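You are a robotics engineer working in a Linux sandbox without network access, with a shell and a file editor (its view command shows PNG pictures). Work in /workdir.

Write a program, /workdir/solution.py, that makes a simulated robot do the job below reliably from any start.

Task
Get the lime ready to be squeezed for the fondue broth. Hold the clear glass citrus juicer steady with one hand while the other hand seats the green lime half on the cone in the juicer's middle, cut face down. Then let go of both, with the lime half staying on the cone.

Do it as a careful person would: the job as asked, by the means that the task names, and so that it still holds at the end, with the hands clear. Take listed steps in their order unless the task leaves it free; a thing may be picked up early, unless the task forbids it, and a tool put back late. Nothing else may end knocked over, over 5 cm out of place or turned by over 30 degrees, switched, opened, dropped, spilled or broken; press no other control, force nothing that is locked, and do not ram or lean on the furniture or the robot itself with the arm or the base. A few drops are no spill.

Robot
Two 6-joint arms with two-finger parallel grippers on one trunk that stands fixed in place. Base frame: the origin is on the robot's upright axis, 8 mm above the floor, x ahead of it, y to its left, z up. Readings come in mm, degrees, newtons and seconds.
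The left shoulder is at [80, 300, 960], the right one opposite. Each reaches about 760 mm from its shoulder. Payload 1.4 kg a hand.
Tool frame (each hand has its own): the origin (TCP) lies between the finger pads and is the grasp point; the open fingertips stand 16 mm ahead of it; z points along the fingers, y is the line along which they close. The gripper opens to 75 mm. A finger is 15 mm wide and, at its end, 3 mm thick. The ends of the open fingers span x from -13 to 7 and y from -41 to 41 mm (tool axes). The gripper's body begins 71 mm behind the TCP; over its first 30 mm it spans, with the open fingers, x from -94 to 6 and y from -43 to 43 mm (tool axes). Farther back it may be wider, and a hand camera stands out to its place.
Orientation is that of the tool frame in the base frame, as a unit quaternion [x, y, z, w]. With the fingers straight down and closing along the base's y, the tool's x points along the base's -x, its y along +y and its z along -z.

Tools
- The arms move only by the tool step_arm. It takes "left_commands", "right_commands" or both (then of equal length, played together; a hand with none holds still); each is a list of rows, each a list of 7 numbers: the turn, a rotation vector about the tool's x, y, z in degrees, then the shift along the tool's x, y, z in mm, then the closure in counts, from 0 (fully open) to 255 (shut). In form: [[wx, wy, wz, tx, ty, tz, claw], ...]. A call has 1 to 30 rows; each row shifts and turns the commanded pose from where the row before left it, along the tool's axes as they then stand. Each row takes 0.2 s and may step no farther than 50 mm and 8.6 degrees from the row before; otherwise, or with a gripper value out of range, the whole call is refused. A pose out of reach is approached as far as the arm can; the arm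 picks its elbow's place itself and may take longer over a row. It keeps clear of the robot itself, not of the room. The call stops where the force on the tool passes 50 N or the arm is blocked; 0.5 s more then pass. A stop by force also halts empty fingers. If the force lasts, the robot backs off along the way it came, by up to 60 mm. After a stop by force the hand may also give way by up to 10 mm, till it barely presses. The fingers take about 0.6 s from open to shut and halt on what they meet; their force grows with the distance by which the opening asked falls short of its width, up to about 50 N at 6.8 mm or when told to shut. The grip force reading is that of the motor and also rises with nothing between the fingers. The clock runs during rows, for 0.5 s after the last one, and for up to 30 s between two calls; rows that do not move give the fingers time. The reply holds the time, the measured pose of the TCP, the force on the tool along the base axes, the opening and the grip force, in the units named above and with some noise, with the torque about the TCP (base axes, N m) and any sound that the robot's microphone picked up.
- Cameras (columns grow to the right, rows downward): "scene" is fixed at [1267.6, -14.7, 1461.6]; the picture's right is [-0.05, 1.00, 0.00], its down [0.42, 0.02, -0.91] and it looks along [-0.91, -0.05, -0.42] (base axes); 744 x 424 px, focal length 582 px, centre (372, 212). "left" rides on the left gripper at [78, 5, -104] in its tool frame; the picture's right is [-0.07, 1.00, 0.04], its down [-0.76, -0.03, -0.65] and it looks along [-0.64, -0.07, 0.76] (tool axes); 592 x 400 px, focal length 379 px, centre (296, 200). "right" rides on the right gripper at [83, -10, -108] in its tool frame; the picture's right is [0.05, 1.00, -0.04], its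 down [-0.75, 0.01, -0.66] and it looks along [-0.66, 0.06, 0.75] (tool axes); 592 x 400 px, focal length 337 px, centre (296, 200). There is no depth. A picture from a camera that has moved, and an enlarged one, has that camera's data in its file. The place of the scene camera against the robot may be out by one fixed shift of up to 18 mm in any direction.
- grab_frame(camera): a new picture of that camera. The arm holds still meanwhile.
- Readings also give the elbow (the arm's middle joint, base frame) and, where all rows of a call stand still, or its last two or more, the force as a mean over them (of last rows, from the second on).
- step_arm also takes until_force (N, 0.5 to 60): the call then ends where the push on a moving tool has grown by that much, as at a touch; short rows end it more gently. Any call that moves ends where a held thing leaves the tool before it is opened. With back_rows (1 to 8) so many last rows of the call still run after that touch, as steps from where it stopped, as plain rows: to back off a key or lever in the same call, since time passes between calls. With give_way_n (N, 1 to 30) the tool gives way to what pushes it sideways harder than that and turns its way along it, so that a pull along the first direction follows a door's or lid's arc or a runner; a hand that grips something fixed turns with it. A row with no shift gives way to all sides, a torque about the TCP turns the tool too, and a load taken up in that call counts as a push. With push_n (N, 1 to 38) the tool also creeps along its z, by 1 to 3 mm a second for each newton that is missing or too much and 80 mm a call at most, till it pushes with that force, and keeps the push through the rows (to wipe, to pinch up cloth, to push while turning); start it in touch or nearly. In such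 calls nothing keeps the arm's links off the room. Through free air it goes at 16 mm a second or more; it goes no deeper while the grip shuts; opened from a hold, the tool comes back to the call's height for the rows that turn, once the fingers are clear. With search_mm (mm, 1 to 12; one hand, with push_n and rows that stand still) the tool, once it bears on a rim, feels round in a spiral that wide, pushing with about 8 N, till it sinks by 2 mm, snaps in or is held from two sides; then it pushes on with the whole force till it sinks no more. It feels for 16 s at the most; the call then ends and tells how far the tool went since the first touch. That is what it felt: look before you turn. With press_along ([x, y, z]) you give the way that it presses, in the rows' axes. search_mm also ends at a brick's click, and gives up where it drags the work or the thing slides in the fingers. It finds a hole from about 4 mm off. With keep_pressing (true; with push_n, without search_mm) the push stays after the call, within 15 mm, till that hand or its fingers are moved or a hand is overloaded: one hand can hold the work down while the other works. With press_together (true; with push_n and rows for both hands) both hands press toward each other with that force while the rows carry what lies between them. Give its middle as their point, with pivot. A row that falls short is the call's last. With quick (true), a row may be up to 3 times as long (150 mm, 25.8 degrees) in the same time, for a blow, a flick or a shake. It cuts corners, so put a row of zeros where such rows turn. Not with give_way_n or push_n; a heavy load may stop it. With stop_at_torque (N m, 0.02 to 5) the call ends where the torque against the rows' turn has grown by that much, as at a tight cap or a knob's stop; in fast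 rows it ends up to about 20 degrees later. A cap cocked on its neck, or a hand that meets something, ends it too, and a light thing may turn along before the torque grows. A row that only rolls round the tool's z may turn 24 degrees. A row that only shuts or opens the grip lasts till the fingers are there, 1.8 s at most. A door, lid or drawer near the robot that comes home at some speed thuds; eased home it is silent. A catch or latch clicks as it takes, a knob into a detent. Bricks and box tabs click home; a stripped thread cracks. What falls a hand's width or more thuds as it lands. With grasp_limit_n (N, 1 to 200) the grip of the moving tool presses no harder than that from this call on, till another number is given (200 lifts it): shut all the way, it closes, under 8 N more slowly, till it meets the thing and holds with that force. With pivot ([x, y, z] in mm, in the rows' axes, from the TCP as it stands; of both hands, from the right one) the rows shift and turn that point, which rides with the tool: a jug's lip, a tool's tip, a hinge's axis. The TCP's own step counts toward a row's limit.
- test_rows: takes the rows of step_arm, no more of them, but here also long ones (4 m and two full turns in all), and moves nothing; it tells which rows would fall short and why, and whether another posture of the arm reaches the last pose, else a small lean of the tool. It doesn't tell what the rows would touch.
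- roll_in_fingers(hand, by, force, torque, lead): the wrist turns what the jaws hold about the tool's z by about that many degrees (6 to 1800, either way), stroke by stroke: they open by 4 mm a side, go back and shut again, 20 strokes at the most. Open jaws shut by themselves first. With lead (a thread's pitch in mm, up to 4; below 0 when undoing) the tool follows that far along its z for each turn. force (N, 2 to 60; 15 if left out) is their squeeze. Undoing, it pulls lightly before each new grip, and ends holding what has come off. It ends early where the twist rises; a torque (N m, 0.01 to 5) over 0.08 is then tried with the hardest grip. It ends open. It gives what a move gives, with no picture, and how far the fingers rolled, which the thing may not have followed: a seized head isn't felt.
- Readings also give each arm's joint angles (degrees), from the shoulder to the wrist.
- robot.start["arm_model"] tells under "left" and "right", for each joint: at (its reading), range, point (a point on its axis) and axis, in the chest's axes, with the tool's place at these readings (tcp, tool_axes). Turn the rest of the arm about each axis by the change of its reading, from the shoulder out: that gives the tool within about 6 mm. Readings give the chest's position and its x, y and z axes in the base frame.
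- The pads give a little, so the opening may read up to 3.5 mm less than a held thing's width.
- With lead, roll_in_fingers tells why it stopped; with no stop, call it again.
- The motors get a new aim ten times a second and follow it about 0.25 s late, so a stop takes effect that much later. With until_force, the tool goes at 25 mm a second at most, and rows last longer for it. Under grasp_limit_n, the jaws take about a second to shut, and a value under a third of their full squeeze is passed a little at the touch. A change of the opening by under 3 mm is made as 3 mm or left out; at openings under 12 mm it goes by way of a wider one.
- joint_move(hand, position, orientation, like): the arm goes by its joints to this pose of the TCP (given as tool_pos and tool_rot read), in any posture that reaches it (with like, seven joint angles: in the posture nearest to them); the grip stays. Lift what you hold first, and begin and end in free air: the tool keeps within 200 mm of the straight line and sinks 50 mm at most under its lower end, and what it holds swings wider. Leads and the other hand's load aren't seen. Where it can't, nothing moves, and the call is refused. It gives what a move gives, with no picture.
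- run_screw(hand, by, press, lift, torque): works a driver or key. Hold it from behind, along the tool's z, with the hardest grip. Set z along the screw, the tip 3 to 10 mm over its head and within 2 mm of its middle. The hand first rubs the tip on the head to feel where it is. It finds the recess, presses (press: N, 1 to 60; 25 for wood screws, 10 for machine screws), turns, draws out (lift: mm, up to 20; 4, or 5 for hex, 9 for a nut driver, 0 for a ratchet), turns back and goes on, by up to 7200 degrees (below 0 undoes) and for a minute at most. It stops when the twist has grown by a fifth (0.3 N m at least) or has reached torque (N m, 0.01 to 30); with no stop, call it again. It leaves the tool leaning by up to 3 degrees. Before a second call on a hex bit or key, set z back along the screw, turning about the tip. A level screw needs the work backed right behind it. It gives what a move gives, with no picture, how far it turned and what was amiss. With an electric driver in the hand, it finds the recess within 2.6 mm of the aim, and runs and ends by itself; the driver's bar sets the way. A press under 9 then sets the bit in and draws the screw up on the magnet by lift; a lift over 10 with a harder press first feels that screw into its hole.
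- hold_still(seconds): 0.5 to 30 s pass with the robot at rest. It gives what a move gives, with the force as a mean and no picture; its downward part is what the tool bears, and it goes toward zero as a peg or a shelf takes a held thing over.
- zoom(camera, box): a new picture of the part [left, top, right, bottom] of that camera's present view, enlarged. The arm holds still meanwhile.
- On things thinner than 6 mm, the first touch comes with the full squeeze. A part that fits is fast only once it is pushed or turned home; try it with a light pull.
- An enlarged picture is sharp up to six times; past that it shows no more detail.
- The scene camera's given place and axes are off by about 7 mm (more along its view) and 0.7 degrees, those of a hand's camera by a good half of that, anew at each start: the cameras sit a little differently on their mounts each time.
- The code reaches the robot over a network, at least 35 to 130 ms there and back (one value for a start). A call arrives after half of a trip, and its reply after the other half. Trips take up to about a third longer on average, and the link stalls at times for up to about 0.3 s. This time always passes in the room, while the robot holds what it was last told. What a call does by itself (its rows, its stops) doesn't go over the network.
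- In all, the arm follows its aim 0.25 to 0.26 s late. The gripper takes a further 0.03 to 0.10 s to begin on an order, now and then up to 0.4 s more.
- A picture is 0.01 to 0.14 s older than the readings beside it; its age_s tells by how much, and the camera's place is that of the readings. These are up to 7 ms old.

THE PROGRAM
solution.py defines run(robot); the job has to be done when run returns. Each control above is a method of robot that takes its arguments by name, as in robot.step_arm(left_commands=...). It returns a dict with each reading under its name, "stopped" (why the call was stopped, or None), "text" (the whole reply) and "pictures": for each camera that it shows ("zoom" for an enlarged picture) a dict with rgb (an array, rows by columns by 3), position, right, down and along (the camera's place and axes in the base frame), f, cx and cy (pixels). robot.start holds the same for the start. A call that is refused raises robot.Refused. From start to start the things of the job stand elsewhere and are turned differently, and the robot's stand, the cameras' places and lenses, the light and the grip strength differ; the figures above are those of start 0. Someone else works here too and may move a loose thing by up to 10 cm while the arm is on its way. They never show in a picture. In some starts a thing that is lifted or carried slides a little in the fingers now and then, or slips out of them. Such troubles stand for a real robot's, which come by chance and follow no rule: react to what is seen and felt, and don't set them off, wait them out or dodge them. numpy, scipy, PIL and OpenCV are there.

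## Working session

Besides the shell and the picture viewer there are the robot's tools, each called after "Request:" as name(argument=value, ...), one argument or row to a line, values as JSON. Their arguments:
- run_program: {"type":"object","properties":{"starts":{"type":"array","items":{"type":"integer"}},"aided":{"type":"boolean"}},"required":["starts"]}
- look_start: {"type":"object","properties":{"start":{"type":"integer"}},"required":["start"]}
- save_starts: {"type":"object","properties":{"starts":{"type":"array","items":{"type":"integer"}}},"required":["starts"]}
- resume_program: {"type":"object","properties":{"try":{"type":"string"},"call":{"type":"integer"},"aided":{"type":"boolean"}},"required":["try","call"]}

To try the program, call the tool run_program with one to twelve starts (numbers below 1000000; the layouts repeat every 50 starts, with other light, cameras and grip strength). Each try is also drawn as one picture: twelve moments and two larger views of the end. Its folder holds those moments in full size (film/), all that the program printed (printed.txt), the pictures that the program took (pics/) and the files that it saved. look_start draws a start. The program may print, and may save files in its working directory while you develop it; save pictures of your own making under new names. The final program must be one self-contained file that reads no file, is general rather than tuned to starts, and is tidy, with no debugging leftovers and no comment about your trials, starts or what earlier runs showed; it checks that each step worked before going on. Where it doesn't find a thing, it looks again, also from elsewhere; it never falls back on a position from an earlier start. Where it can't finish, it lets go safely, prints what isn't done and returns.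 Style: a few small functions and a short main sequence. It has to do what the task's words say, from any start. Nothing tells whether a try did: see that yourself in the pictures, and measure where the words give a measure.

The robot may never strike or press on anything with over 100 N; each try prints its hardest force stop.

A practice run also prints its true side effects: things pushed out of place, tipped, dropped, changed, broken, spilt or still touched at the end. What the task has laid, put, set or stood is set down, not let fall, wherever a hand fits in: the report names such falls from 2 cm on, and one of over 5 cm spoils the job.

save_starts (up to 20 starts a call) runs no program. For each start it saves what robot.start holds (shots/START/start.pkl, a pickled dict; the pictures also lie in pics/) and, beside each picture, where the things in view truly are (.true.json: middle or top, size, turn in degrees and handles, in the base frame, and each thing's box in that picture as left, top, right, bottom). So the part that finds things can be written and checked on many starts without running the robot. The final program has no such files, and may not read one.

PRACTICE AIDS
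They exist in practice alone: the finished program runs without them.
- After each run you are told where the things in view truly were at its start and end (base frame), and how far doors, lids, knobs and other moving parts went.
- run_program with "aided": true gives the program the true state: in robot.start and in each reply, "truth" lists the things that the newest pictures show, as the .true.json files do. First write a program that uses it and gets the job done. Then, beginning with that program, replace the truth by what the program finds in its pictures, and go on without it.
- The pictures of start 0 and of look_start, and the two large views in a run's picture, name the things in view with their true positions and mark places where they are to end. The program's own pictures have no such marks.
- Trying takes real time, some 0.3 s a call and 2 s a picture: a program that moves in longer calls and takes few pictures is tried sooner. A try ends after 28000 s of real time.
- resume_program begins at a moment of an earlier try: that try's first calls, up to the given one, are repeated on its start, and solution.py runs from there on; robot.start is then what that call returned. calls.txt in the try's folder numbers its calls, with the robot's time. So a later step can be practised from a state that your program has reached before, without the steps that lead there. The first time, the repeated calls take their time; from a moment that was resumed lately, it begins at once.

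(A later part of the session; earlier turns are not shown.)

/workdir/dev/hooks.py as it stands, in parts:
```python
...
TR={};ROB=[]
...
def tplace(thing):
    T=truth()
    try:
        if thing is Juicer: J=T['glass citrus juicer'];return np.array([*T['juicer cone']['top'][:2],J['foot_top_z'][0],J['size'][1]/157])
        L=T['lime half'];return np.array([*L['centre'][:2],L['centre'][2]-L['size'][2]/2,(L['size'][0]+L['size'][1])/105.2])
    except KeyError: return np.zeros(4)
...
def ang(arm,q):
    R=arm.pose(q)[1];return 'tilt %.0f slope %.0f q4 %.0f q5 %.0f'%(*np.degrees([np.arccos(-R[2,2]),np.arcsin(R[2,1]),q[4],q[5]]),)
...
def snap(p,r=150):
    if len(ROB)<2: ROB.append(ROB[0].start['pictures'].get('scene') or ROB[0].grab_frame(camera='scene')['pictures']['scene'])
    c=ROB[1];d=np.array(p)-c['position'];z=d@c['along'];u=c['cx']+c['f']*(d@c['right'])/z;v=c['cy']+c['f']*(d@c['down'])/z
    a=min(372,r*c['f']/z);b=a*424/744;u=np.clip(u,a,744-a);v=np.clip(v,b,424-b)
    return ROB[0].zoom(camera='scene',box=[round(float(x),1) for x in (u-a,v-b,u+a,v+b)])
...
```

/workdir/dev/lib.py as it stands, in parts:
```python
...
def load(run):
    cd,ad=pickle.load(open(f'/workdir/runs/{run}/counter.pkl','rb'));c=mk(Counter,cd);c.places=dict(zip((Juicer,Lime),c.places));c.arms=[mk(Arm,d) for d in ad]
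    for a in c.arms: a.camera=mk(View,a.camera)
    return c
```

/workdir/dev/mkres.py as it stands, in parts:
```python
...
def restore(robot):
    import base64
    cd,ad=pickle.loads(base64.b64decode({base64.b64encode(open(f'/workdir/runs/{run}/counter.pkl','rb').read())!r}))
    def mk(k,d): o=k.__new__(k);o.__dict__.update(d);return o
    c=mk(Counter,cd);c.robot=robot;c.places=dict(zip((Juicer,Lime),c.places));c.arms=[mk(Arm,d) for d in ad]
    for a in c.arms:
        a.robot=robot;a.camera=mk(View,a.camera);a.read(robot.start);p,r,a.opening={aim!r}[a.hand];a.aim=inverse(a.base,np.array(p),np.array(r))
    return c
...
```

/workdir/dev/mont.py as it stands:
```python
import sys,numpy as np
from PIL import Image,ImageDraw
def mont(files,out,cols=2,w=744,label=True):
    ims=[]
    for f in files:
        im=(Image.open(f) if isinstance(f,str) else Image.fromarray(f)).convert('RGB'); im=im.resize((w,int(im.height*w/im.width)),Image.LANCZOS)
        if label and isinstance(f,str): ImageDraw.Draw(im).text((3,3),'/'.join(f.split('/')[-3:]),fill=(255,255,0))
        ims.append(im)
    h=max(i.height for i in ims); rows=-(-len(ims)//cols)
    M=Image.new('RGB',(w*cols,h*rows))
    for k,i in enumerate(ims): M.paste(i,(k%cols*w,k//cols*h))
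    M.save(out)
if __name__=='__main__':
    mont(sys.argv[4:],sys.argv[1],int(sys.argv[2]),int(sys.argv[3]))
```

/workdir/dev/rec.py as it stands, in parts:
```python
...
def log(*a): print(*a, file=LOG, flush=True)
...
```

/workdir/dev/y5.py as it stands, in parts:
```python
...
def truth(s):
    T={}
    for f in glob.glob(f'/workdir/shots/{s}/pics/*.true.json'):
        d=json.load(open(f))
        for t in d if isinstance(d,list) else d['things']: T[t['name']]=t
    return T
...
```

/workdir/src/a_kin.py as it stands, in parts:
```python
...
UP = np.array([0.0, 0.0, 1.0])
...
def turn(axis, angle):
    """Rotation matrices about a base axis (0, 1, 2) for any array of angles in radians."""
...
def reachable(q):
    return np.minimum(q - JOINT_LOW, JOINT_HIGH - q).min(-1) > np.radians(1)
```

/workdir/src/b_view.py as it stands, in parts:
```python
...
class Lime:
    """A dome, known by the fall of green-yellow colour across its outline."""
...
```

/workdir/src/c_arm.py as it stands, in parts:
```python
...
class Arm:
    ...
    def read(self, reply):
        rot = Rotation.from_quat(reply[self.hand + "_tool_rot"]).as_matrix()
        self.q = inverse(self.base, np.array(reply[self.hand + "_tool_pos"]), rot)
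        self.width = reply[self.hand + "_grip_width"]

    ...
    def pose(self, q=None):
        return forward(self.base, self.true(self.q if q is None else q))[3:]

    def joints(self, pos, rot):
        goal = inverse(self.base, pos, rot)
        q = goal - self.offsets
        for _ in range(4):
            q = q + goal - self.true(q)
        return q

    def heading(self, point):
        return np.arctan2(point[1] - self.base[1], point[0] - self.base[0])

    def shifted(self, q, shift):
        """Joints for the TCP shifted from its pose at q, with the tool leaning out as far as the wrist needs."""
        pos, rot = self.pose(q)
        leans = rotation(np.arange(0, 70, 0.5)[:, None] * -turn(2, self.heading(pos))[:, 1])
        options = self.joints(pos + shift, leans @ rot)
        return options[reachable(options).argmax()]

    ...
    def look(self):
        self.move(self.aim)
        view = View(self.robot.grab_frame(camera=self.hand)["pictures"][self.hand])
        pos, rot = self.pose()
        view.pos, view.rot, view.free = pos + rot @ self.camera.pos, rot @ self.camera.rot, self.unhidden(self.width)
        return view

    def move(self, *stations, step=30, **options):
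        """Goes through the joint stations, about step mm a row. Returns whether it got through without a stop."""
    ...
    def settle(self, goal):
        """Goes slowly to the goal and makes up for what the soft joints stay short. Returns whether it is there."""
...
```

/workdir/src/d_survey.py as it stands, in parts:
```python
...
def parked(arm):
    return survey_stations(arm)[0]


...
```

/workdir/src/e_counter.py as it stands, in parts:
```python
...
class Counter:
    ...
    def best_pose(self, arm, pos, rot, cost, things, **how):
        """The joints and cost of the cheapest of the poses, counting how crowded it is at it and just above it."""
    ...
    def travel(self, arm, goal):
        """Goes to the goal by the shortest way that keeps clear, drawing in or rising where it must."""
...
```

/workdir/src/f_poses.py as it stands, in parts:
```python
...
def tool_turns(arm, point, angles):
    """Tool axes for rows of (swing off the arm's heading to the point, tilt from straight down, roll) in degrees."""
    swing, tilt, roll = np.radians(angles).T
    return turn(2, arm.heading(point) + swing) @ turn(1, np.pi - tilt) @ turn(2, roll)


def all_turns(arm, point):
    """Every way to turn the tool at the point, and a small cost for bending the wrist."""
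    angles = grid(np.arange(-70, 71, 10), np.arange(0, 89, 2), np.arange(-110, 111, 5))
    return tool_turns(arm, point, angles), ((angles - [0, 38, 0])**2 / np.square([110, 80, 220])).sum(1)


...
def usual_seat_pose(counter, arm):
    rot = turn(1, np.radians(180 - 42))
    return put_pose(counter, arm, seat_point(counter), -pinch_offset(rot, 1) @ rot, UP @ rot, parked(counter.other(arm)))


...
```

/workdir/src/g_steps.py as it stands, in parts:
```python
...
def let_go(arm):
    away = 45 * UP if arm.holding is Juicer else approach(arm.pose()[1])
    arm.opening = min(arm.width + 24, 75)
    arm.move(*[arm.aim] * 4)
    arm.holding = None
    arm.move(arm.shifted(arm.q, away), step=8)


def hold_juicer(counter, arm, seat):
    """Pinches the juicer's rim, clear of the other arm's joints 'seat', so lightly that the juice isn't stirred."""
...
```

```bash
cd /workdir && cat dev/hooks.py dev/build.sh dev/lib.py dev/y6.py dev/mkres.py; cat dev/x1.py; cat dev/y5.py; python dev/y5.py
```

```text
import time,traceback
TR={};ROB=[]
def truth():
    for c in ROB[0].calls[-3:]:
        for t in c[2].get('truth',[]): TR[t['name']]=t
    return TR
def tplace(thing):
    T=truth()
    try:
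        if thing is Juicer: J=T['glass citrus juicer'];return np.array([*T['juicer cone']['top'][:2],J['foot_top_z'][0],J['size'][1]/157])
        L=T['lime half'];return np.array([*L['centre'][:2],L['centre'][2]-L['size'][2]/2,(L['size'][0]+L['size'][1])/105.2])
    except KeyError: return np.zeros(4)
def st():
    T=truth();return f"L-J {tplace(Lime)[:3]-tplace(Juicer)[:3]} tiltL {T.get('lime half',{}).get('tilt')} J {tplace(Juicer)[:3]} {T.get('glass citrus juicer',{}).get('tilt')}"
def hook(owner,name,after):
    get=(lambda:owner[name]) if isinstance(owner,dict) else (lambda:getattr(owner,name));f=get()
    def g(*a,**k):
        r=f(*a,**k);m=after(r,*a,**k)
        if m: log(len(ROB[0].calls)-1,name,m)
        return r
    owner.__setitem__(name,g) if isinstance(owner,dict) else setattr(owner,name,g)
def ang(arm,q):
    R=arm.pose(q)[1];return 'tilt %.0f slope %.0f q4 %.0f q5 %.0f'%(*np.degrees([np.arccos(-R[2,2]),np.arcsin(R[2,1]),q[4],q[5]]),)
G=globals()
hook(G,'locate',lambda r,thing,views,guess,reach,*a:f'{thing.__name__} {len(views)} reach {reach[0]} '+('None' if r is None else f"{'%.2f'%agreement(thing,views,r[None],thing.rough)[0]} {r*[1,1,1,100]}"+('' if thing is Fingers else f' err {(r-tplace(thing))*[1,1,1,100]}')))
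hook(G,'survey',lambda r,arm:f'{arm.hand} {np.degrees(arm.offsets)} {len(r[1])}')
for n in('pick_pose','put_pose','rim_pose'): hook(G,n,lambda r,c,arm,*a,**k:f'{arm.hand} cost {r[1]:.2f} {ang(arm,r[0])}')
hook(G,'handy_spot',lambda r,*a:f'{r}')
hook(G,'let_go',lambda r,arm,*a:f'{arm.hand} {st()}')
hook(Counter,'__init__',lambda r,c,*a:f'z {c.z} true {tplace(Juicer)[2]} posts {len(c.clutter)} tall {(c.clutter[:,3]>10).sum()}')
hook(Arm,'settle',lambda r,arm,q,*a:f'{arm.hand} err {arm.pose()[0]-arm.pose(q)[0]} {st()}')
hook(Arm,'shut',lambda r,arm,*a,**k:f'{arm.hand} w {arm.width} tcp-L {arm.pose()[0]-tplace(Lime)[:3]} {st()}')
hook(Arm,'look',lambda r,arm:truth() and None)
def snap(p,r=150):
    if len(ROB)<2: ROB.append(ROB[0].start['pictures'].get('scene') or ROB[0].grab_frame(camera='scene')['pictures']['scene'])
    c=ROB[1];d=np.array(p)-c['position'];z=d@c['along'];u=c['cx']+c['f']*(d@c['right'])/z;v=c['cy']+c['f']*(d@c['down'])/z
    a=min(372,r*c['f']/z);b=a*424/744;u=np.clip(u,a,744-a);v=np.clip(v,b,424-b)
    return ROB[0].zoom(camera='scene',box=[round(float(x),1) for x in (u-a,v-b,u+a,v+b)])
_let_go=let_go
def let_go(arm,*a):
    snap(arm.pose()[0]+15*UP);log(len(ROB[0].calls)-1,'before open',arm.hand,'w',arm.width,ROB[0].calls[-2][2].get(arm.hand+'_grip_force'),'aim-pose',arm.pose(arm.aim)[0]-arm.pose()[0],st());_let_go(arm,*a)
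hook(Arm,'shut',lambda r,arm,*a:snap(arm.pose()[0]+15*UP) and None)
_run=run
def run(robot):
    ROB.append(Rec(robot));truth()
    try: _run(ROB[0])
    except Exception: log(traceback.format_exc());print('CRASH')
    finally: ROB[0].save()
LOC=[]
hook(G,'locate',lambda r,thing,views,guess,reach,*a:thing is not Fingers and LOC.append((len(ROB[0].calls)-1,thing.__name__,[v.__dict__ for v in views],np.array(guess),reach,r,tplace(thing),dict(TR))))
hook(Counter,'__init__',lambda r,c,*a:pickle.dump(({k:(list(v.values()) if k=='places' else v) for k,v in c.__dict__.items() if k not in('robot','arms')},[{**{k:v for k,v in a.__dict__.items() if k!='robot'},'camera':{**a.camera.__dict__,'rgb':0,'grey':0}} for a in c.arms]),open('counter.pkl','wb')))
hook(Rec,'save',lambda r,*a:pickle.dump(LOC,open('loc.pkl','wb')))
#!/bin/sh
# usage: dev/build.sh [final | extra files before hooks]
cd /workdir
if [ "$1" = final ]; then cat src/[a-z]_*.py > solution.py; else cat src/[a-z]_*.py dev/rec.py "$@" dev/hooks.py > solution.py; fi
python3 -m py_compile solution.py
exec(open('/workdir/dev/replay.py').read())
def mk(k,d): o=k.__new__(k);o.__dict__.update(d);return o
def load(run):
    cd,ad=pickle.load(open(f'/workdir/runs/{run}/counter.pkl','rb'));c=mk(Counter,cd);c.places=dict(zip((Juicer,Lime),c.places));c.arms=[mk(Arm,d) for d in ad]
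    for a in c.arms: a.camera=mk(View,a.camera)
    return c
exec(open('/workdir/dev/lib.py').read())
import os
def calviews(run):
    f=f'dev/V/{run}.pkl';os.makedirs('dev/V',exist_ok=True)
    if not os.path.exists(f):
        A,J,L=pickle.load(open(f'dev/S/{run}.pkl','rb'));P=np.vstack([calibrate_joints(*a) for a in A]);pickle.dump((A,P,J,L),open(f,'wb'))
    return pickle.load(open(f,'rb'))
M=np.array([[0,-2.5,950],[-2.5,0,550],[0,0,1]])
def top(views,z):
    w=lambda im,v:cv2.warpPerspective(im,v.homography(z)@M,(440,280),flags=cv2.WARP_INVERSE_MAP|1)
    return np.ma.median(np.ma.array([w(v.rgb,v) for v in views],mask=[np.dstack([w(v.free,v)==0]*3) for v in views]),0).filled(0).astype(np.uint8)
px=lambda p:tuple(np.linalg.solve(M,[p[0],p[1],1])[:2].astype(int).tolist())
if __name__=='__main__':
    ims=[]
    for run in sys.argv[1:]:
        A,P,J,L=calviews(run);im=top(A[0][1]+A[1][1],J[2]).copy()
        for y in(300,-300):
            for r,c in((640,(0,255,0)),(700,(255,255,0))): cv2.circle(im,px((60,y)),int(r/2.5),c,1)
        cv2.circle(im,px(J),27,(255,0,0),1);cv2.putText(im,run,(5,272),0,.6,(255,255,255));ims.append(im)
    mont(ims,'/tmp/m.png',3,440)
"""mkres.py run call -> dev/res.py (restore(robot) gives the calibrated Counter), prints the call number for resume_program"""
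import sys,base64,pickle,numpy as np
from scipy.spatial.transform import Rotation
run,n=sys.argv[1],int(sys.argv[2]);C=pickle.load(open(f'/workdir/runs/{run}/calls.pkl','rb'));aim={}
for h in('left','right'):
    p=np.array(C[0][2][h+'_tool_pos']);r=Rotation.from_quat(C[0][2][h+'_tool_rot'])
    for c in C[:n+1]:
        for w in c[1].get(h+'_commands',[]): p=p+r.apply(w[3:6]);r=r*Rotation.from_rotvec(w[:3],degrees=True);o=(255-w[6])/3.4
    aim[h]=(p.tolist(),r.as_matrix().tolist(),o)
open('/workdir/dev/res.py','w').write(f'''
def restore(robot):
    import base64
    cd,ad=pickle.loads(base64.b64decode({base64.b64encode(open(f'/workdir/runs/{run}/counter.pkl','rb').read())!r}))
    def mk(k,d): o=k.__new__(k);o.__dict__.update(d);return o
    c=mk(Counter,cd);c.robot=robot;c.places=dict(zip((Juicer,Lime),c.places));c.arms=[mk(Arm,d) for d in ad]
    for a in c.arms:
        a.robot=robot;a.camera=mk(View,a.camera);a.read(robot.start);p,r,a.opening={aim!r}[a.hand];a.aim=inverse(a.base,np.array(p),np.array(r))
    return c
''')
print(C[n][0],C[n][2]['t']);print(*[l[:80] for l in open(f'/workdir/runs/{run}/calls.txt') if f" {C[n][2]['t']}" in l[:40]])

def run(robot):
    c=restore(robot);a=c.arms[0];a.look();a.move(a.aim);g=np.random.default_rng(1)
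    def J(): truth();return TR['glass citrus juicer']
    def cl(o,force): 
        rep=robot.step_arm(left_commands=[[0]*6+[round(255-3.4*x)] for x in o],grasp_limit_n=force);a.read(rep);a.opening=o[-1];return rep
    for k in range(16):
        if k%2==0: flare,hh,r=np.round(g.uniform([10,35,63],[21,42,72])).tolist()
        mode='pf'[k%2];force=3
        p=tplace(Juicer);y0=J()['yaw'];h=a.heading(p)-np.radians(10);tilt=40
        out=turn(2,h+np.pi/2)[:,0];f=np.radians(flare);n=out*np.cos(f)-UP*np.sin(f)
        fw=turn(2,h)[:,0];dn=-np.cross(fw,n);z=dn*np.cos(np.radians(tilt))+fw*np.sin(np.radians(tilt));rot=np.column_stack([np.cross(n,z),n,z])
        pos=p[:3]+p[3]*(r*out+hh*UP);q=a.joints(pos,rot);a.opening=56
        a.move(a.shifted(q,30*UP),step=8);a.settle(a.shifted(q,22*UP));a.settle(q);t0=a.pose()[0];m='';snap(p[:3]+20*UP,80)
        if mode=='p':
            for o in (50,44,38,34,30,26,22,18,15,12,10,8,6,4,2,0):
                rep=cl([o]*2,force);m+=f" {o}:{a.width}/{rep['left_grip_force']:.0f}"
                if a.width>o+1 and rep['left_grip_force']>2: break
        else: rep=cl([0]*14,force);m=f" {a.width}/{rep['left_grip_force']:.0f}"
        d=tplace(Juicer)-p;snap(p[:3]+20*UP,80);rep=robot.hold_still(seconds=4);m+=f" > {rep['left_grip_width']}/{rep['left_grip_force']:.0f}"
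        log('X',mode,(flare,hh,r),m[-40:],'| out %.0f fw %.0f'%(d[:3]@out,d[:3]@fw),'tilt',J()['tilt'],'yaw',J()['yaw']-y0,'dz %.1f'%(a.pose()[0]-t0)[2])
        cl((a.width+np.arange(3,25,3)).tolist(),force);a.move(a.shifted(q,30*UP),step=8);robot.hold_still(seconds=8)
    c.travel(a,parked(a))
import json,glob,numpy as np
def truth(s):
    T={}
    for f in glob.glob(f'/workdir/shots/{s}/pics/*.true.json'):
        d=json.load(open(f))
        for t in d if isinstance(d,list) else d['things']: T[t['name']]=t
    return T
if __name__=='__main__':
    T=truth(19);print({k:v for k,v in T.items() if 'drawer' in k or 'door' in k or 'counter' in k or 'worktop' in k})
    rows=[]
    for s in range(35):
        T=truth(s);c=np.array(T['juicer cone']['top']) if 'juicer cone' in T else np.array(T['glass citrus juicer']['centre']);l=np.array(T['lime half']['centre']) if 'lime half' in T else c*0
        r=lambda p:[round(float(np.hypot(p[0]-60,p[1]-y))) for y in(300,-300)]
        rows.append((max(r(c)[1]-40,min(r(l))),s,round(c[2]-30),c[:2].tolist(),r(c),l[:2].tolist(),r(l)))
    for x in sorted(rows)[14:]: print(*x[1:])
{}
15 871 [501.0, 127.0] [474, 614] [483.0, -265.0] [706, 424]
16 851 [519.0, 112.0] [496, 617] [559.0, -146.0] [669, 522]
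21 946 [586.0, 32.0] [590, 622] [507.0, -179.0] [655, 463]
34 953 [600.0, 12.0] [612, 624] [547.0, -154.0] [666, 508]
20 932 [445.0, 192.0] [400, 625] [418.0, -121.0] [553, 400]
24 969 [527.0, 116.0] [502, 625] [503.0, -121.0] [611, 478]
3 868 [546.0, 95.0] [527, 626] [529.0, -63.0] [593, 525]
1 977 [444.0, 211.0] [394, 639] [539.0, -20.0] [576, 555]
10 961 [503.0, 111.0] [482, 604] [661.0, -176.0] [767, 614]
28 867 [494.0, 6.0] [524, 531] [670.0, -179.0] [776, 622]
0 959 [586.0, 112.0] [559, 668] [581.0, -107.0] [661, 556]
23 964 [586.0, 130.0] [553, 679] [574.0, -96.0] [649, 553]
26 866 [661.0, 70.0] [644, 706] [673.0, -143.0] [756, 633]
8 962 [607.0, 153.0] [566, 710] [646.0, -183.0] [759, 598]
9 973 [655.0, 104.0] [626, 719] [594.0, -95.0] [664, 572]
22 968 [586.0, 222.0] [532, 741] [679.0, 10.0] [684, 692]
6 939 [538.0, 272.0] [479, 745] [589.0, -146.0] [692, 551]
19 975 [729.0, 83.0] [703, 771] [719.0, -99.0] [770, 689]
27 948 [551.0, 126.0] [521, 650] [747.0, 29.0] [739, 762]
14 935 [627.0, 119.0] [595, 705] [789.0, -48.0] [808, 771]
33 961 [755.0, 132.0] [715, 818] [666.0, -166.0] [764, 621]
```

View /workdir/start0/pics/000_scene.png

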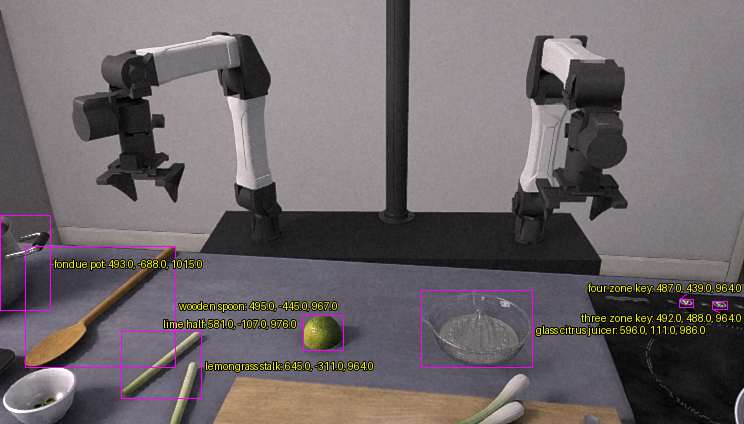

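```bash
cd /workdir && ls runs | tail -12; grep -n "__init__" runs/022_start*/log.txt; cat dev/rec.py; cat dev/replay.py | head -40; python dev/mkres.py 022_start27 $(grep __init__ runs/022_start27/log.txt | awk '{print $1-1}')
```

```text
020_start17
020_start3
020_start7
021_start3
022_start19
022_start22
022_start23
022_start26
022_start27
022_start6
022_start8
022_start9
runs/022_start19/log.txt:7:77 __init__ z 965.0 true 975.0 posts 109 tall 13
runs/022_start22/log.txt:7:77 __init__ z 959.0 true 968.0 posts 126 tall 10
runs/022_start23/log.txt:7:76 __init__ z 957.0 true 964.0 posts 136 tall 17
runs/022_start26/log.txt:7:78 __init__ z 860.0 true 869.0 posts 112 tall 39
runs/022_start27/log.txt:7:78 __init__ z 942.0 true 948.0 posts 209 tall 50
runs/022_start6/log.txt:7:76 __init__ z 938.0 true 940.0 posts 185 tall 33
runs/022_start8/log.txt:7:78 __init__ z 951.0 true 962.0 posts 178 tall 45
runs/022_start9/log.txt:7:77 __init__ z 963.0 true 973.0 posts 190 tall 15

import pickle
LOG = open('log.txt', 'w')
def log(*a): print(*a, file=LOG, flush=True)
np.set_printoptions(precision=1, suppress=True, linewidth=170)
class Rec:
    def __init__(s, robot):
        s.robot, s.start, s.Refused, s.calls = robot, robot.start, robot.Refused, [('start', {}, robot.start)]
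    def __getattr__(s, name):
        def f(**kw):
            r = getattr(s.robot, name)(**kw); s.calls.append((name, kw, r))
            extra = {k: v for k, v in r.items() if isinstance(v, str) and k != 'text' and 'times' not in k and k != 'taken'}
            if extra: log('   !!', len(s.calls) - 1, name, extra)
            return r
        return f
    def save(s): pickle.dump(s.calls, open('calls.pkl', 'wb'))
import glob,pickle,sys,time,json
for f in sorted(glob.glob('/workdir/src/[a-z]_*.py')): exec(compile(open(f).read(),f,'exec'))
sys.path.insert(0,'/workdir/dev')
from mont import mont
np.set_printoptions(precision=1,suppress=True,linewidth=190)
class Replay:
    """plays back the pictures of a run in order; a move returns the readings that go with the next picture"""
    def __init__(s,run):
        s.calls=pickle.load(open(f'/workdir/runs/{run}/calls.pkl','rb'));s.start=s.calls[0][2];s.pics=[i for i,c in enumerate(s.calls) if c[0]=='grab_frame'];s.n=0
        s.T={}
        for c in s.calls[:56][::-1]:
            for t in c[2].get('truth',[]): s.T.setdefault(t['name'],t)
        if s.T:
            J=s.T['glass citrus juicer'];s.z0=J['foot_top_z'][0]
            s.J=np.array([*s.T['juicer cone']['top'][:2],s.z0,J['size'][1]/157]);s.L=np.array([*s.T['lime half']['centre'][:2],s.z0,s.J[3]])
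    def step_arm(s,**kw):
        i=s.pics[min(s.n,len(s.pics)-1)]
        while s.calls[i][0]!='step_arm': i-=1
        return s.calls[i][2]
    def grab_frame(s,camera): s.n+=1;return s.calls[s.pics[s.n-1]][2]
step_arm 70.3
77 70.3 s step_arm
```

```bash
cd /workdir && python dev/y6.py 022_start27 009_start14 022_start19 009_start33 022_start22 022_start6
```

```text
(no output)
```

View /tmp/m.png

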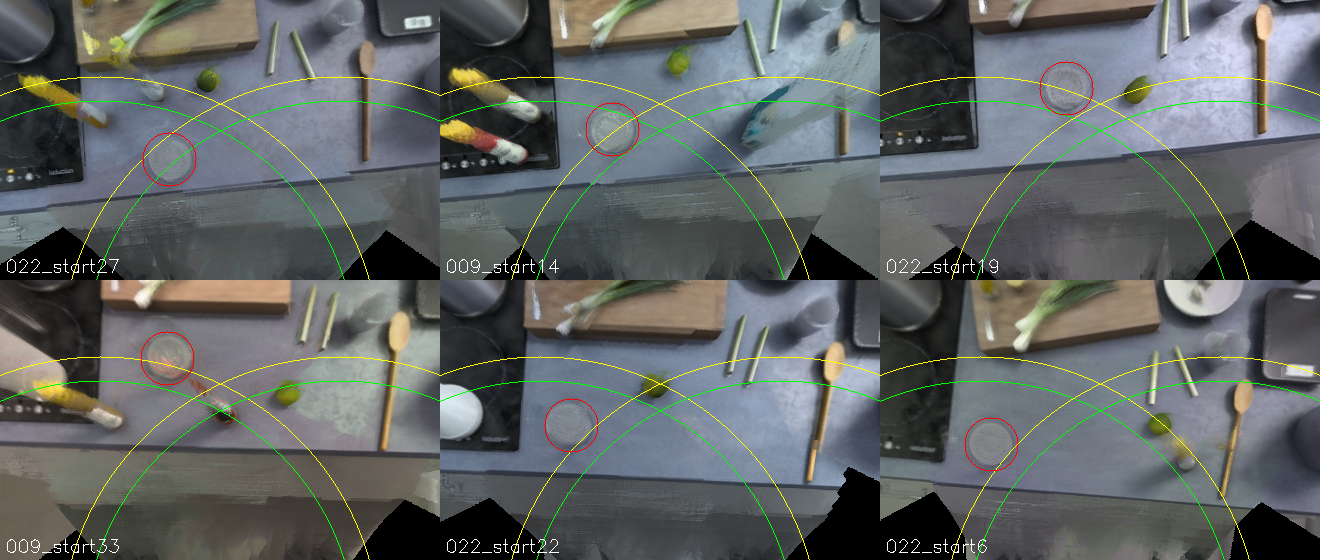

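```bash
cd /workdir && cat > dev/x4.py <<'E'

def run(robot):
    c=restore(robot);a=c.arms[1];a.look();snap([700,0,960])
    for tilt,roll,over,press,pull in [(80,-90,8,20,45),(72,-90,12,20,45),(65,-90,14,20,45)]:
        snap(tplace(Lime)[:3]);p=tplace(Lime);h=a.heading(p);fw=turn(2,h)[:,0]
        rot=tool_turns(a,p,np.array([[-12,tilt,roll]]))[0]
        tip=p[:3]+over*fw+(34*p[3]+3)*UP;pos=tip-rot@[-2,0,16];q=a.joints(pos,rot);a.opening=0
        log('X q',np.degrees(q),reachable(q))
        c.travel(a,a.shifted(q,25*UP-10*fw));a.settle(a.shifted(q,12*UP));snap(p[:3]+20*UP,110)
        a.move(a.shifted(q,-press*UP),step=4);snap(p[:3]+20*UP,110);log('X down',a.pose()[0]-pos,tplace(Lime)-p)
        for k in range(1,4):
            a.move(*[a.shifted(q,-press*UP-fw*pull*(k-1+j/3)/3) for j in (1,2,3)],step=4);snap(p[:3]+20*UP,110);log('X pull',a.pose()[0]-pos,tplace(Lime)-p,TR['lime half'].get('tilt'))
        a.move(a.shifted(a.q,40*UP),step=8);snap(p[:3]+20*UP,110);log('X end',tplace(Lime)-p,TR['lime half'].get('tilt'));c.places[Lime]=tplace(Lime)
    c.travel(a,parked(a))
E
dev/build.sh dev/res.py dev/x4.py
```

```text
(no output)
```

Request:
resume_program(
  try="022_start27",
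  call=77,
  aided=true,
)

```text
start 27: the program ran to its end; ended at 128 s after 53 calls; force stops 0; side effects: none; picture: runs/023_start27/film.png
truly, at the start (base frame, mm): glass citrus juicer middle [560.0, 124.0, 975.0], turned -105.0 degrees; lime half middle [747.0, 29.0, 965.0], turned -114.0 degrees; juicer cone top [551.0, 126.0, 978.0], turned 34.0 degrees; four zone key middle [511.0, 480.0, 953.0], slid to -0.0 (shut 0.0, open 2.0); three zone key middle [506.0, 527.0, 953.0], slid to -0.0 (shut 0.0, open 2.0); wooden spoon middle [689.0, -362.0, 956.0], turned 0.0 degrees; two zone key middle [501.0, 574.0, 953.0], slid to -0.0 (shut 0.0, open 2.0); turmeric jar middle [656.0, 309.0, 1001.0], turned 82.0 degrees; one zone key middle [496.0, 620.0, 953.0], slid to -0.0 (shut 0.0, open 2.0); lid middle [656.0, 309.0, 1047.0], turned 82.0 degrees; store cupboard door middle [566.0, -455.0, 541.0], turned to 0.0 degrees (shut 0.0, open 108.0); lemongrass stalk middle [807.0, -209.0, 953.0], turned 21.0 degrees; top utensil unit drawer middle [714.0, 127.0, 822.0], slid to 0.0 (shut 0.0, open 496.0)
truly, at the end (base frame, mm): glass citrus juicer middle [512.0, 113.0, 975.0], turned -118.0 degrees; lime half middle [748.0, 30.0, 965.0], turned -114.0 degrees; juicer cone top [503.0, 117.0, 978.0], turned 21.0 degrees; lid middle [656.0, 309.0, 1047.0], turned 82.0 degrees; turmeric jar middle [656.0, 309.0, 1001.0], turned 82.0 degrees; lid middle [725.0, 167.0, 1047.0], turned -13.0 degrees; wooden spoon middle [689.0, -362.0, 956.0], turned 0.0 degrees; four zone key middle [511.0, 480.0, 953.0], slid to -0.0 (shut 0.0, open 2.0)
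truly, parts that move: four zone key slides from 0 (shut) to 2 (open) mm: -0 at the start, -0 to -0 on the way, -0 at the end; three zone key slides from 0 (shut) to 2 (open) mm: -0 at the start, -0 to -0 on the way, -0 at the end; two zone key slides from 0 (shut) to 2 (open) mm: -0 at the start, -0 to -0 on the way, -0 at the end; one zone key slides from 0 (shut) to 2 (open) mm: -0 at the start, -0 to -0 on the way, -0 at the end; store cupboard door turns from 0 (shut) to 108 (open) degrees: 0 at the start, 0 to 0 on the way, 0 at the end; top utensil unit drawer slides from 0 (shut) to 496 (open) mm: 0 at the start, 0 to 0 on the way, 0 at the end; spring onion leaf turns from -70 (shut) to 70 (open) degrees: 0 at the start, 0 to 0 on the way, 0 at the end; spring onion leaf turns from -70 (shut) to 70 (open) degrees: 0 at the start, 0 to 0 on the way, 0 at the end
```

```bash
cd /workdir && d=$(ls -d runs/023*); cat $d/log.txt | cut -c1-170; ls $d/pics | grep png | head -30
```

```text
X q [ 33.1  85.7   5.7   5.2 -18.6 -88.5] False
10 settle right err [-0.3  0.4 -1.7] L-J [196.  -98.    0.5] tiltL 0 J [551. 127. 948.] 0
X down [-1.2 -0.9 -1.7] [0. 0. 0. 0.]
X pull [-12.  -10.2  -5.1] [0. 0. 0. 0.] 0
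X pull [-25.4 -16.4  -5.1] [0. 0. 0. 0.] 0
X pull [-38.9 -22.6  -5.2] [0. 0. 0. 0.] 0
X end [0. 0. 0. 0.] 0
X q [ 32.8  82.2   5.7  17.1 -17.7 -85.9] False
26 settle right err [-0.6  0.8  0.4] L-J [233.  -88.    0.5] tiltL 0 J [514. 117. 948.] 0
X down [-15.4 -10.9  -6.1] [1. 1. 0. 0.]
X pull [-28.3 -18.9 -22.5] [1. 1. 0. 0.] 0
X pull [-41.4 -25.8 -23.3] [1. 1. 0. 0.] 0
X pull [-54.7 -31.9 -23.8] [1. 1. 0. 0.] 0
X end [1. 1. 0. 0.] 0
X q [ 32.6  79.6   5.7  27.  -16.6 -83.8] False
41 settle right err [-0.5  1.5  0.3] L-J [245.  -87.    0.5] tiltL 0 J [503. 117. 948.] 0
X down [-34.8 -21.9 -34.8] [0. 0. 0. 0.]
X pull [-46.3 -29.5 -35.7] [0. 0. 0. 0.] 0
X pull [-59.7 -36.1 -35.9] [0. 0. 0. 0.] 0
X pull [-73.1 -43.2 -36. ] [0. 0. 0. 0.] 0
X end [0. 0. 0. 0.] 0
091_right.png
092_scene.png
093_zoom.png
094_zoom.png
102_zoom.png
104_zoom.png
106_zoom.png
109_zoom.png
111_zoom.png
113_zoom.png
114_zoom.png
120_zoom.png
123_zoom.png
125_zoom.png
127_zoom.png
130_zoom.png
132_zoom.png
133_zoom.png
138_zoom.png
140_zoom.png
142_zoom.png
144_zoom.png
147_zoom.png
149_zoom.png
```

```bash
cd /workdir && python dev/mont.py /tmp/m.png 3 440 runs/023_start27/pics/{102,104,109,120,123,140}_zoom.png
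```

```text
(no output)
```

View /tmp/m.png

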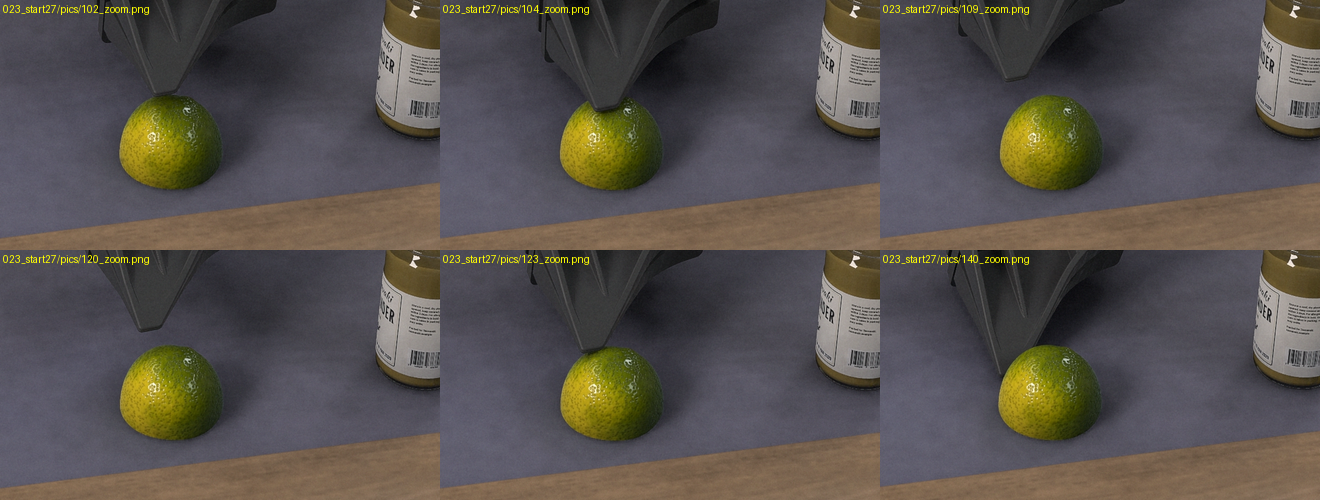

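```bash
cd /workdir && cat > dev/x4.py <<'E'

def drag_pose(counter, arm, over=2):
    place = counter.places[Lime]
    rot, cost = all_turns(arm, place)
    pos = place[:3] + place[3] * Lime.radii * UP + over*turn(2, arm.heading(place))[:,0] + UP * (abs(rot[:, 2]) @ [[6], [4], [0]])
    return counter.best_pose(arm, pos-4*UP, rot, cost+3*rot[:,2,2], [Juicer], opening=0, touching=True)
def run(robot):
    c=restore(robot);snap([700,0,960]);c.z=tplace(Lime)[2]
    for n,press,pull in [(1,20,45),(1,20,45),(0,20,45),(1,20,45)]:
        a=c.arms[n];a.opening=0
        snap(tplace(Lime)[:3]);p=c.places[Lime]=tplace(Lime);h=a.heading(p);fw=turn(2,h)[:,0]
        q,cost=drag_pose(c,a);pos=a.pose(q)[0]
        log('X q',np.degrees(q),cost,ang(a,q))
        if cost>40: continue
        c.travel(a,a.shifted(q,25*UP-10*fw));a.settle(a.shifted(q,14*UP))
        a.move(a.shifted(q,-press*UP),step=4);snap(p[:3]+20*UP,110);log('X down',a.pose()[0]-pos,tplace(Lime)-p)
        a.move(*[a.shifted(q,-press*UP-fw*pull*j/9) for j in range(1,10)],step=4);snap(p[:3]+20*UP,110);log('X pull',a.pose()[0]-pos,tplace(Lime)-p,TR['lime half'].get('tilt'))
        a.move(a.shifted(a.q,40*UP),step=8);c.travel(a,parked(a));log('X end',tplace(Lime)-p,TR['lime half'].get('tilt'));c.places[Lime]=tplace(Lime)
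E
cat > dev/z1.py <<'E'
exec(open('/workdir/dev/lib.py').read());exec(open('/workdir/dev/x4.py').read())
c=load('022_start27');c.z=948;c.places[Lime]=np.array([747,29,948,.98])
for a in c.arms:
    q,k=drag_pose(c,a);R=a.pose(q)[1];print(np.degrees(q),k,np.degrees(np.arccos(-R[2,2])))
E
python dev/z1.py; dev/build.sh dev/res.py dev/x4.py
```

```text
[ -25.    70.7   25.7   19.3   30.1 -101.7] -0.5702981039897189 67.99999989074918
[ 27.5  71.   31.2   0.    8.3 -94.3] -0.3068830393181285 74.00000010125662
```

Request:
resume_program(
  try="022_start27",
  call=77,
  aided=true,
)

```text
start 27: the program ran to its end; ended at 181 s after 51 calls; force stops 0; side effects: none; picture: runs/024_start27/film.png
truly, at the start (base frame, mm): glass citrus juicer middle [560.0, 124.0, 975.0], turned -105.0 degrees; lime half middle [747.0, 29.0, 965.0], turned -114.0 degrees; juicer cone top [551.0, 126.0, 978.0], turned 34.0 degrees; four zone key middle [511.0, 480.0, 953.0], slid to -0.0 (shut 0.0, open 2.0); three zone key middle [506.0, 527.0, 953.0], slid to -0.0 (shut 0.0, open 2.0); wooden spoon middle [689.0, -362.0, 956.0], turned 0.0 degrees; two zone key middle [501.0, 574.0, 953.0], slid to -0.0 (shut 0.0, open 2.0); turmeric jar middle [656.0, 309.0, 1001.0], turned 82.0 degrees; one zone key middle [496.0, 620.0, 953.0], slid to -0.0 (shut 0.0, open 2.0); lid middle [656.0, 309.0, 1047.0], turned 82.0 degrees; store cupboard door middle [566.0, -455.0, 541.0], turned to 0.0 degrees (shut 0.0, open 108.0); lemongrass stalk middle [807.0, -209.0, 953.0], turned 21.0 degrees; top utensil unit drawer middle [714.0, 127.0, 822.0], slid to 0.0 (shut 0.0, open 496.0)
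truly, at the end (base frame, mm): glass citrus juicer middle [560.0, 124.0, 975.0], turned -105.0 degrees; lime half middle [603.0, 10.0, 965.0], turned -120.0 degrees; juicer cone top [551.0, 126.0, 978.0], turned 34.0 degrees; lid middle [656.0, 309.0, 1047.0], turned 82.0 degrees; four zone key middle [511.0, 480.0, 953.0], slid to -0.0 (shut 0.0, open 2.0); turmeric jar middle [656.0, 309.0, 1001.0], turned 82.0 degrees; three zone key middle [506.0, 527.0, 953.0], slid to -0.0 (shut 0.0, open 2.0); two zone key middle [501.0, 574.0, 953.0], slid to -0.0 (shut 0.0, open 2.0); wooden spoon middle [689.0, -362.0, 956.0], turned 0.0 degrees; lid middle [725.0, 167.0, 1047.0], turned -13.0 degrees; one zone key middle [496.0, 620.0, 953.0], slid to -0.0 (shut 0.0, open 2.0)
truly, parts that move: four zone key slides from 0 (shut) to 2 (open) mm: -0 at the start, -0 to -0 on the way, -0 at the end; three zone key slides from 0 (shut) to 2 (open) mm: -0 at the start, -0 to -0 on the way, -0 at the end; two zone key slides from 0 (shut) to 2 (open) mm: -0 at the start, -0 to -0 on the way, -0 at the end; one zone key slides from 0 (shut) to 2 (open) mm: -0 at the start, -0 to -0 on the way, -0 at the end; store cupboard door turns from 0 (shut) to 108 (open) degrees: 0 at the start, 0 to 0 on the way, 0 at the end; top utensil unit drawer slides from 0 (shut) to 496 (open) mm: 0 at the start, 0 to 0 on the way, 0 at the end; spring onion leaf turns from -70 (shut) to 70 (open) degrees: 0 at the start, 0 to 0 on the way, 0 at the end; spring onion leaf turns from -70 (shut) to 70 (open) degrees: 0 at the start, 0 to 0 on the way, 0 at the end
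```

```bash
cd /workdir && d=$(ls -d runs/024*); cat $d/log.txt | cut -c1-170; python dev/mont.py /tmp/m.png 3 440 $(ls $d/pics/*zoom.png | tail -12 | head -9)
```

```text
X q [ 27.5  71.1  30.9   0.2   8.3 -94.3] -0.30859347789505726 tilt 74 slope -74 q4 8 q5 -94
6 settle right err [-0.6  0.8  1. ] L-J [196.  -97.    0.5] tiltL 0 J [551. 126. 948.] 0
X down [ 4.  -0.5  2.4] [1. 1. 0. 0.]
X pull [-35.1 -19.8   0.1] [-34. -14.   0.   0.] 0
X end [-35. -14.   0.   0.] 0
X q [ 24.7  63.4  33.   23.9  -6.9 113. ] -1.36622349920386 tilt 56 slope 51 q4 -7 q5 113
20 settle right err [-0.1  0.3  0.3] L-J [ 161.  -111.     0.5] tiltL 0 J [551. 126. 948.] 0
X down [ 7.7 -2.9 -0.8] [0. 0. 0. 0.]
X pull [-32.7 -19.    0.1] [-35. -12.   0.   0.] 0
X end [-37. -12.   0.   0.] 0
X q [-29.7  63.7  26.   44.3   2.3 104.4] -1.8213027638815726 tilt 46 slope 43 q4 2 q5 104
33 settle left err [ 0.  -0.1  0.7] L-J [ 124.  -123.     0.5] tiltL 0 J [551. 126. 948.] 0
X down [ 6.7 -4.2  4.2] [-1.  0.  0.  0.]
X pull [-27.4  14.5   5.2] [-30.  19.   0.   0.] 0
X end [-33.  21.   0.   0.] 0
X q [ 27.4  60.5  26.8  49.   -4.8 114.3] -2.0391613974113527 tilt 40 slope 37 q4 -5 q5 114
44 settle right err [ 0.6 -0.8  0.8] L-J [  91.  -102.     0.5] tiltL 0 J [551. 126. 948.] 0
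X down [10.9 -1.8 -1.2] [0. 0. 0. 0.]
X pull [-26.2 -18.9   0.1] [-35. -13.   0.   0.] 0
X end [-39. -14.   0.   0.] 0
```

View /tmp/m.png

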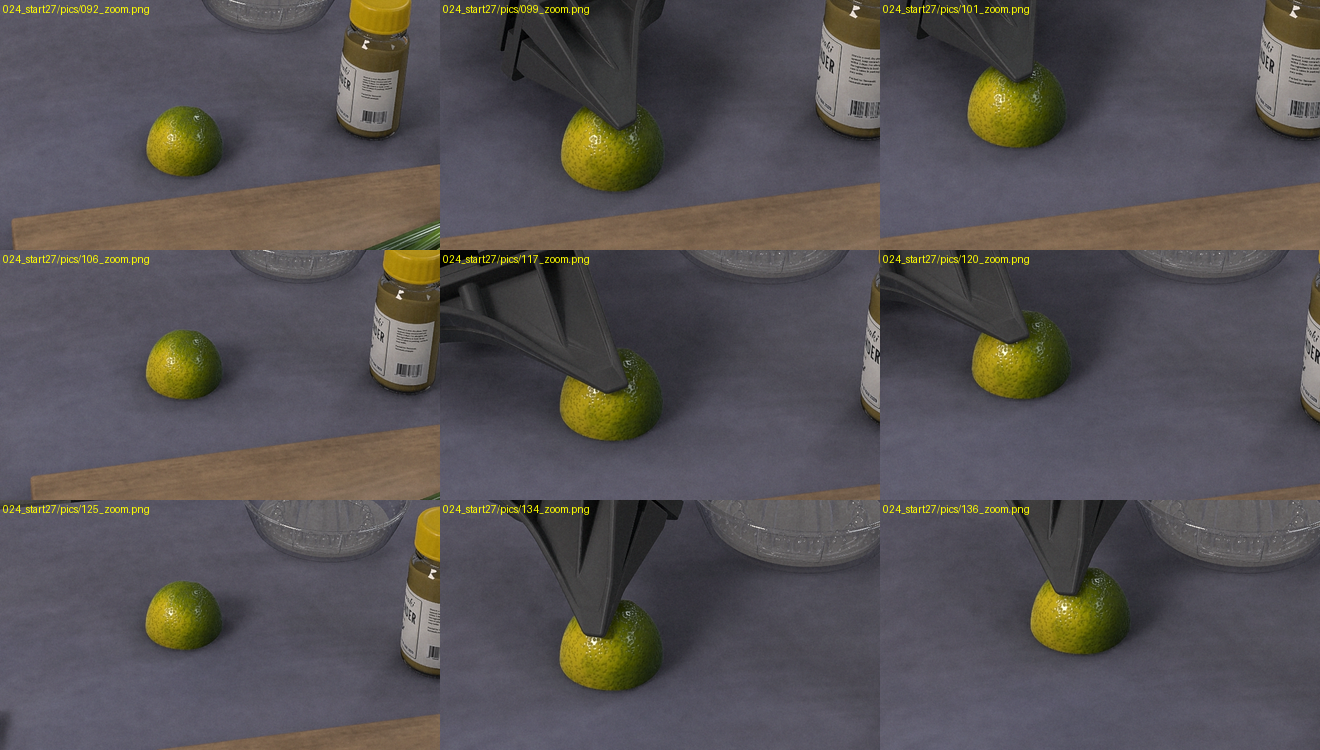

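```bash
cd /workdir && python dev/mkres.py 022_start22 76 && cat > dev/x5.py <<'E'

def run(robot):
    c=restore(robot);snap([600,200,960]);a,s=c.arms;p0=tplace(Juicer);J=lambda:(truth() and TR['glass citrus juicer'])
    log('X tab',np.array(J()['centre'])-p0[:3]);y0=J()['yaw']
    shift=-75*turn(2,s.heading(p0))[:,0]
    c.places[Juicer][:3]+=shift;seat=usual_seat_pose(c,s)[0];c.places[Juicer][:3]-=shift
    for step in (4,4,8):
        hold_juicer(c,a,seat);q=a.aim;t0=a.pose()[0];log('X pinch dir',t0-tplace(Juicer)[:3],'shift',shift)
        for k0,k in zip((0,.5,1,.5),(.5,1,.5,0)):
            a.move(*[a.shifted(q,shift*j) for j in np.linspace(k0,k,3)[1:]],step=step);snap(p0[:3]+shift/2,160)
            log('X',k,'tcp',a.pose()[0]-t0,'J',(tplace(Juicer)-p0)[:3],'tilt',J()['tilt'],'yaw',J()['yaw']-y0,'w',a.width)
        let_go(a)
    c.travel(a,parked(a))
E
dev/build.sh dev/res.py dev/x5.py
```

```text
step_arm 71.8
76 71.8 s step_arm
```

Request:
resume_program(
  try="022_start22",
  call=76,
  aided=true,
)

```text
start 22: the program ran to its end; ended at 195 s after 82 calls; force stops 0; side effects: spilled 17 ml or g; something was spilt; picture: runs/025_start22/film.png
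truly, at the start (base frame, mm): glass citrus juicer middle [595.0, 226.0, 995.0], turned -61.0 degrees; lime half middle [679.0, 10.0, 985.0], turned 48.0 degrees; juicer cone top [586.0, 222.0, 998.0], turned 78.0 degrees; wooden spoon middle [608.0, -395.0, 976.0], turned -9.0 degrees; funnel middle [627.0, 508.0, 1038.0], turned 34.0 degrees; store cupboard door middle [469.0, -470.0, 548.0], turned to 0.0 degrees (shut 0.0, open 108.0)
truly, at the end (base frame, mm): glass citrus juicer middle [596.0, 230.0, 995.0], turned -56.0 degrees; lime half middle [679.0, 10.0, 985.0], turned 48.0 degrees; juicer cone top [587.0, 224.0, 998.0], turned 83.0 degrees; wooden spoon middle [608.0, -395.0, 976.0], turned -9.0 degrees
truly, parts that move: store cupboard door turns from 0 (shut) to 108 (open) degrees: 0 at the start, 0 to 0 on the way, 0 at the end; top utensil unit drawer slides from 0 (shut) to 510 (open) mm: 0 at the start, 0 to 0 on the way, 0 at the end; spring onion leaf turns from -70 (shut) to 70 (open) degrees: 0 at the start, 0 to 0 on the way, 0 at the end; spring onion leaf turns from -70 (shut) to 70 (open) degrees: 0 at the start, 0 to 0 on the way, 0 at the end; spring onion leaf turns from -70 (shut) to 70 (open) degrees: -0.1 at the start, -0.1 to -0.1 on the way, -0.1 at the end; spring onion leaf turns from -70 (shut) to 70 (open) degrees: 0 at the start, 0 to 0 on the way, 0 at the end; spring onion leaf turns from -70 (shut) to 70 (open) degrees: -0.1 at the start, -0.1 to -0.1 on the way, -0.1 at the end; spring onion leaf turns from -70 (shut) to 70 (open) degrees: -0.1 at the start, -0.1 to -0.1 on the way, -0.1 at the end
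CRASH
```

```bash
cd /workdir && d=$(ls -d runs/025*); grep -E "^X|rim_pose|shut|!!|Error" $d/log.txt | cut -c1-170; python dev/mont.py /tmp/m.png 4 330 $(ls $d/pics/*zoom.png | tail -18 | head -12)
```

```text
X tab [ 9.  4. 27.]
8 rim_pose left cost 0.18 tilt 40 slope -19 q4 1 q5 -32
16 shut left w 4.6 tcp-L [-115.8  274.6   34.1] L-J [  89. -217.    1.] tiltL 0 J [590. 227. 967.] 1
X pinch dir [-26.8  57.6  35.1] shift [-53.2 -52.8  -0. ]
X 0.5 tcp [-24.1 -23.2  -1.6] J [-16. -17.   0.] tilt 0 yaw 4.0 w 4.6
X 1 tcp [-53.2 -51.8  -2. ] J [-45. -46.   0.] tilt 0 yaw 4.0 w 4.6
X 0.5 tcp [-31.1 -26.9  -0.8] J [-23. -23.   0.] tilt 1 yaw 5.0 w 4.6
X 0 tcp [-4.1 -1.8 -0.5] J [1. 2. 0.] tilt 0 yaw 5.0 w 4.6
```

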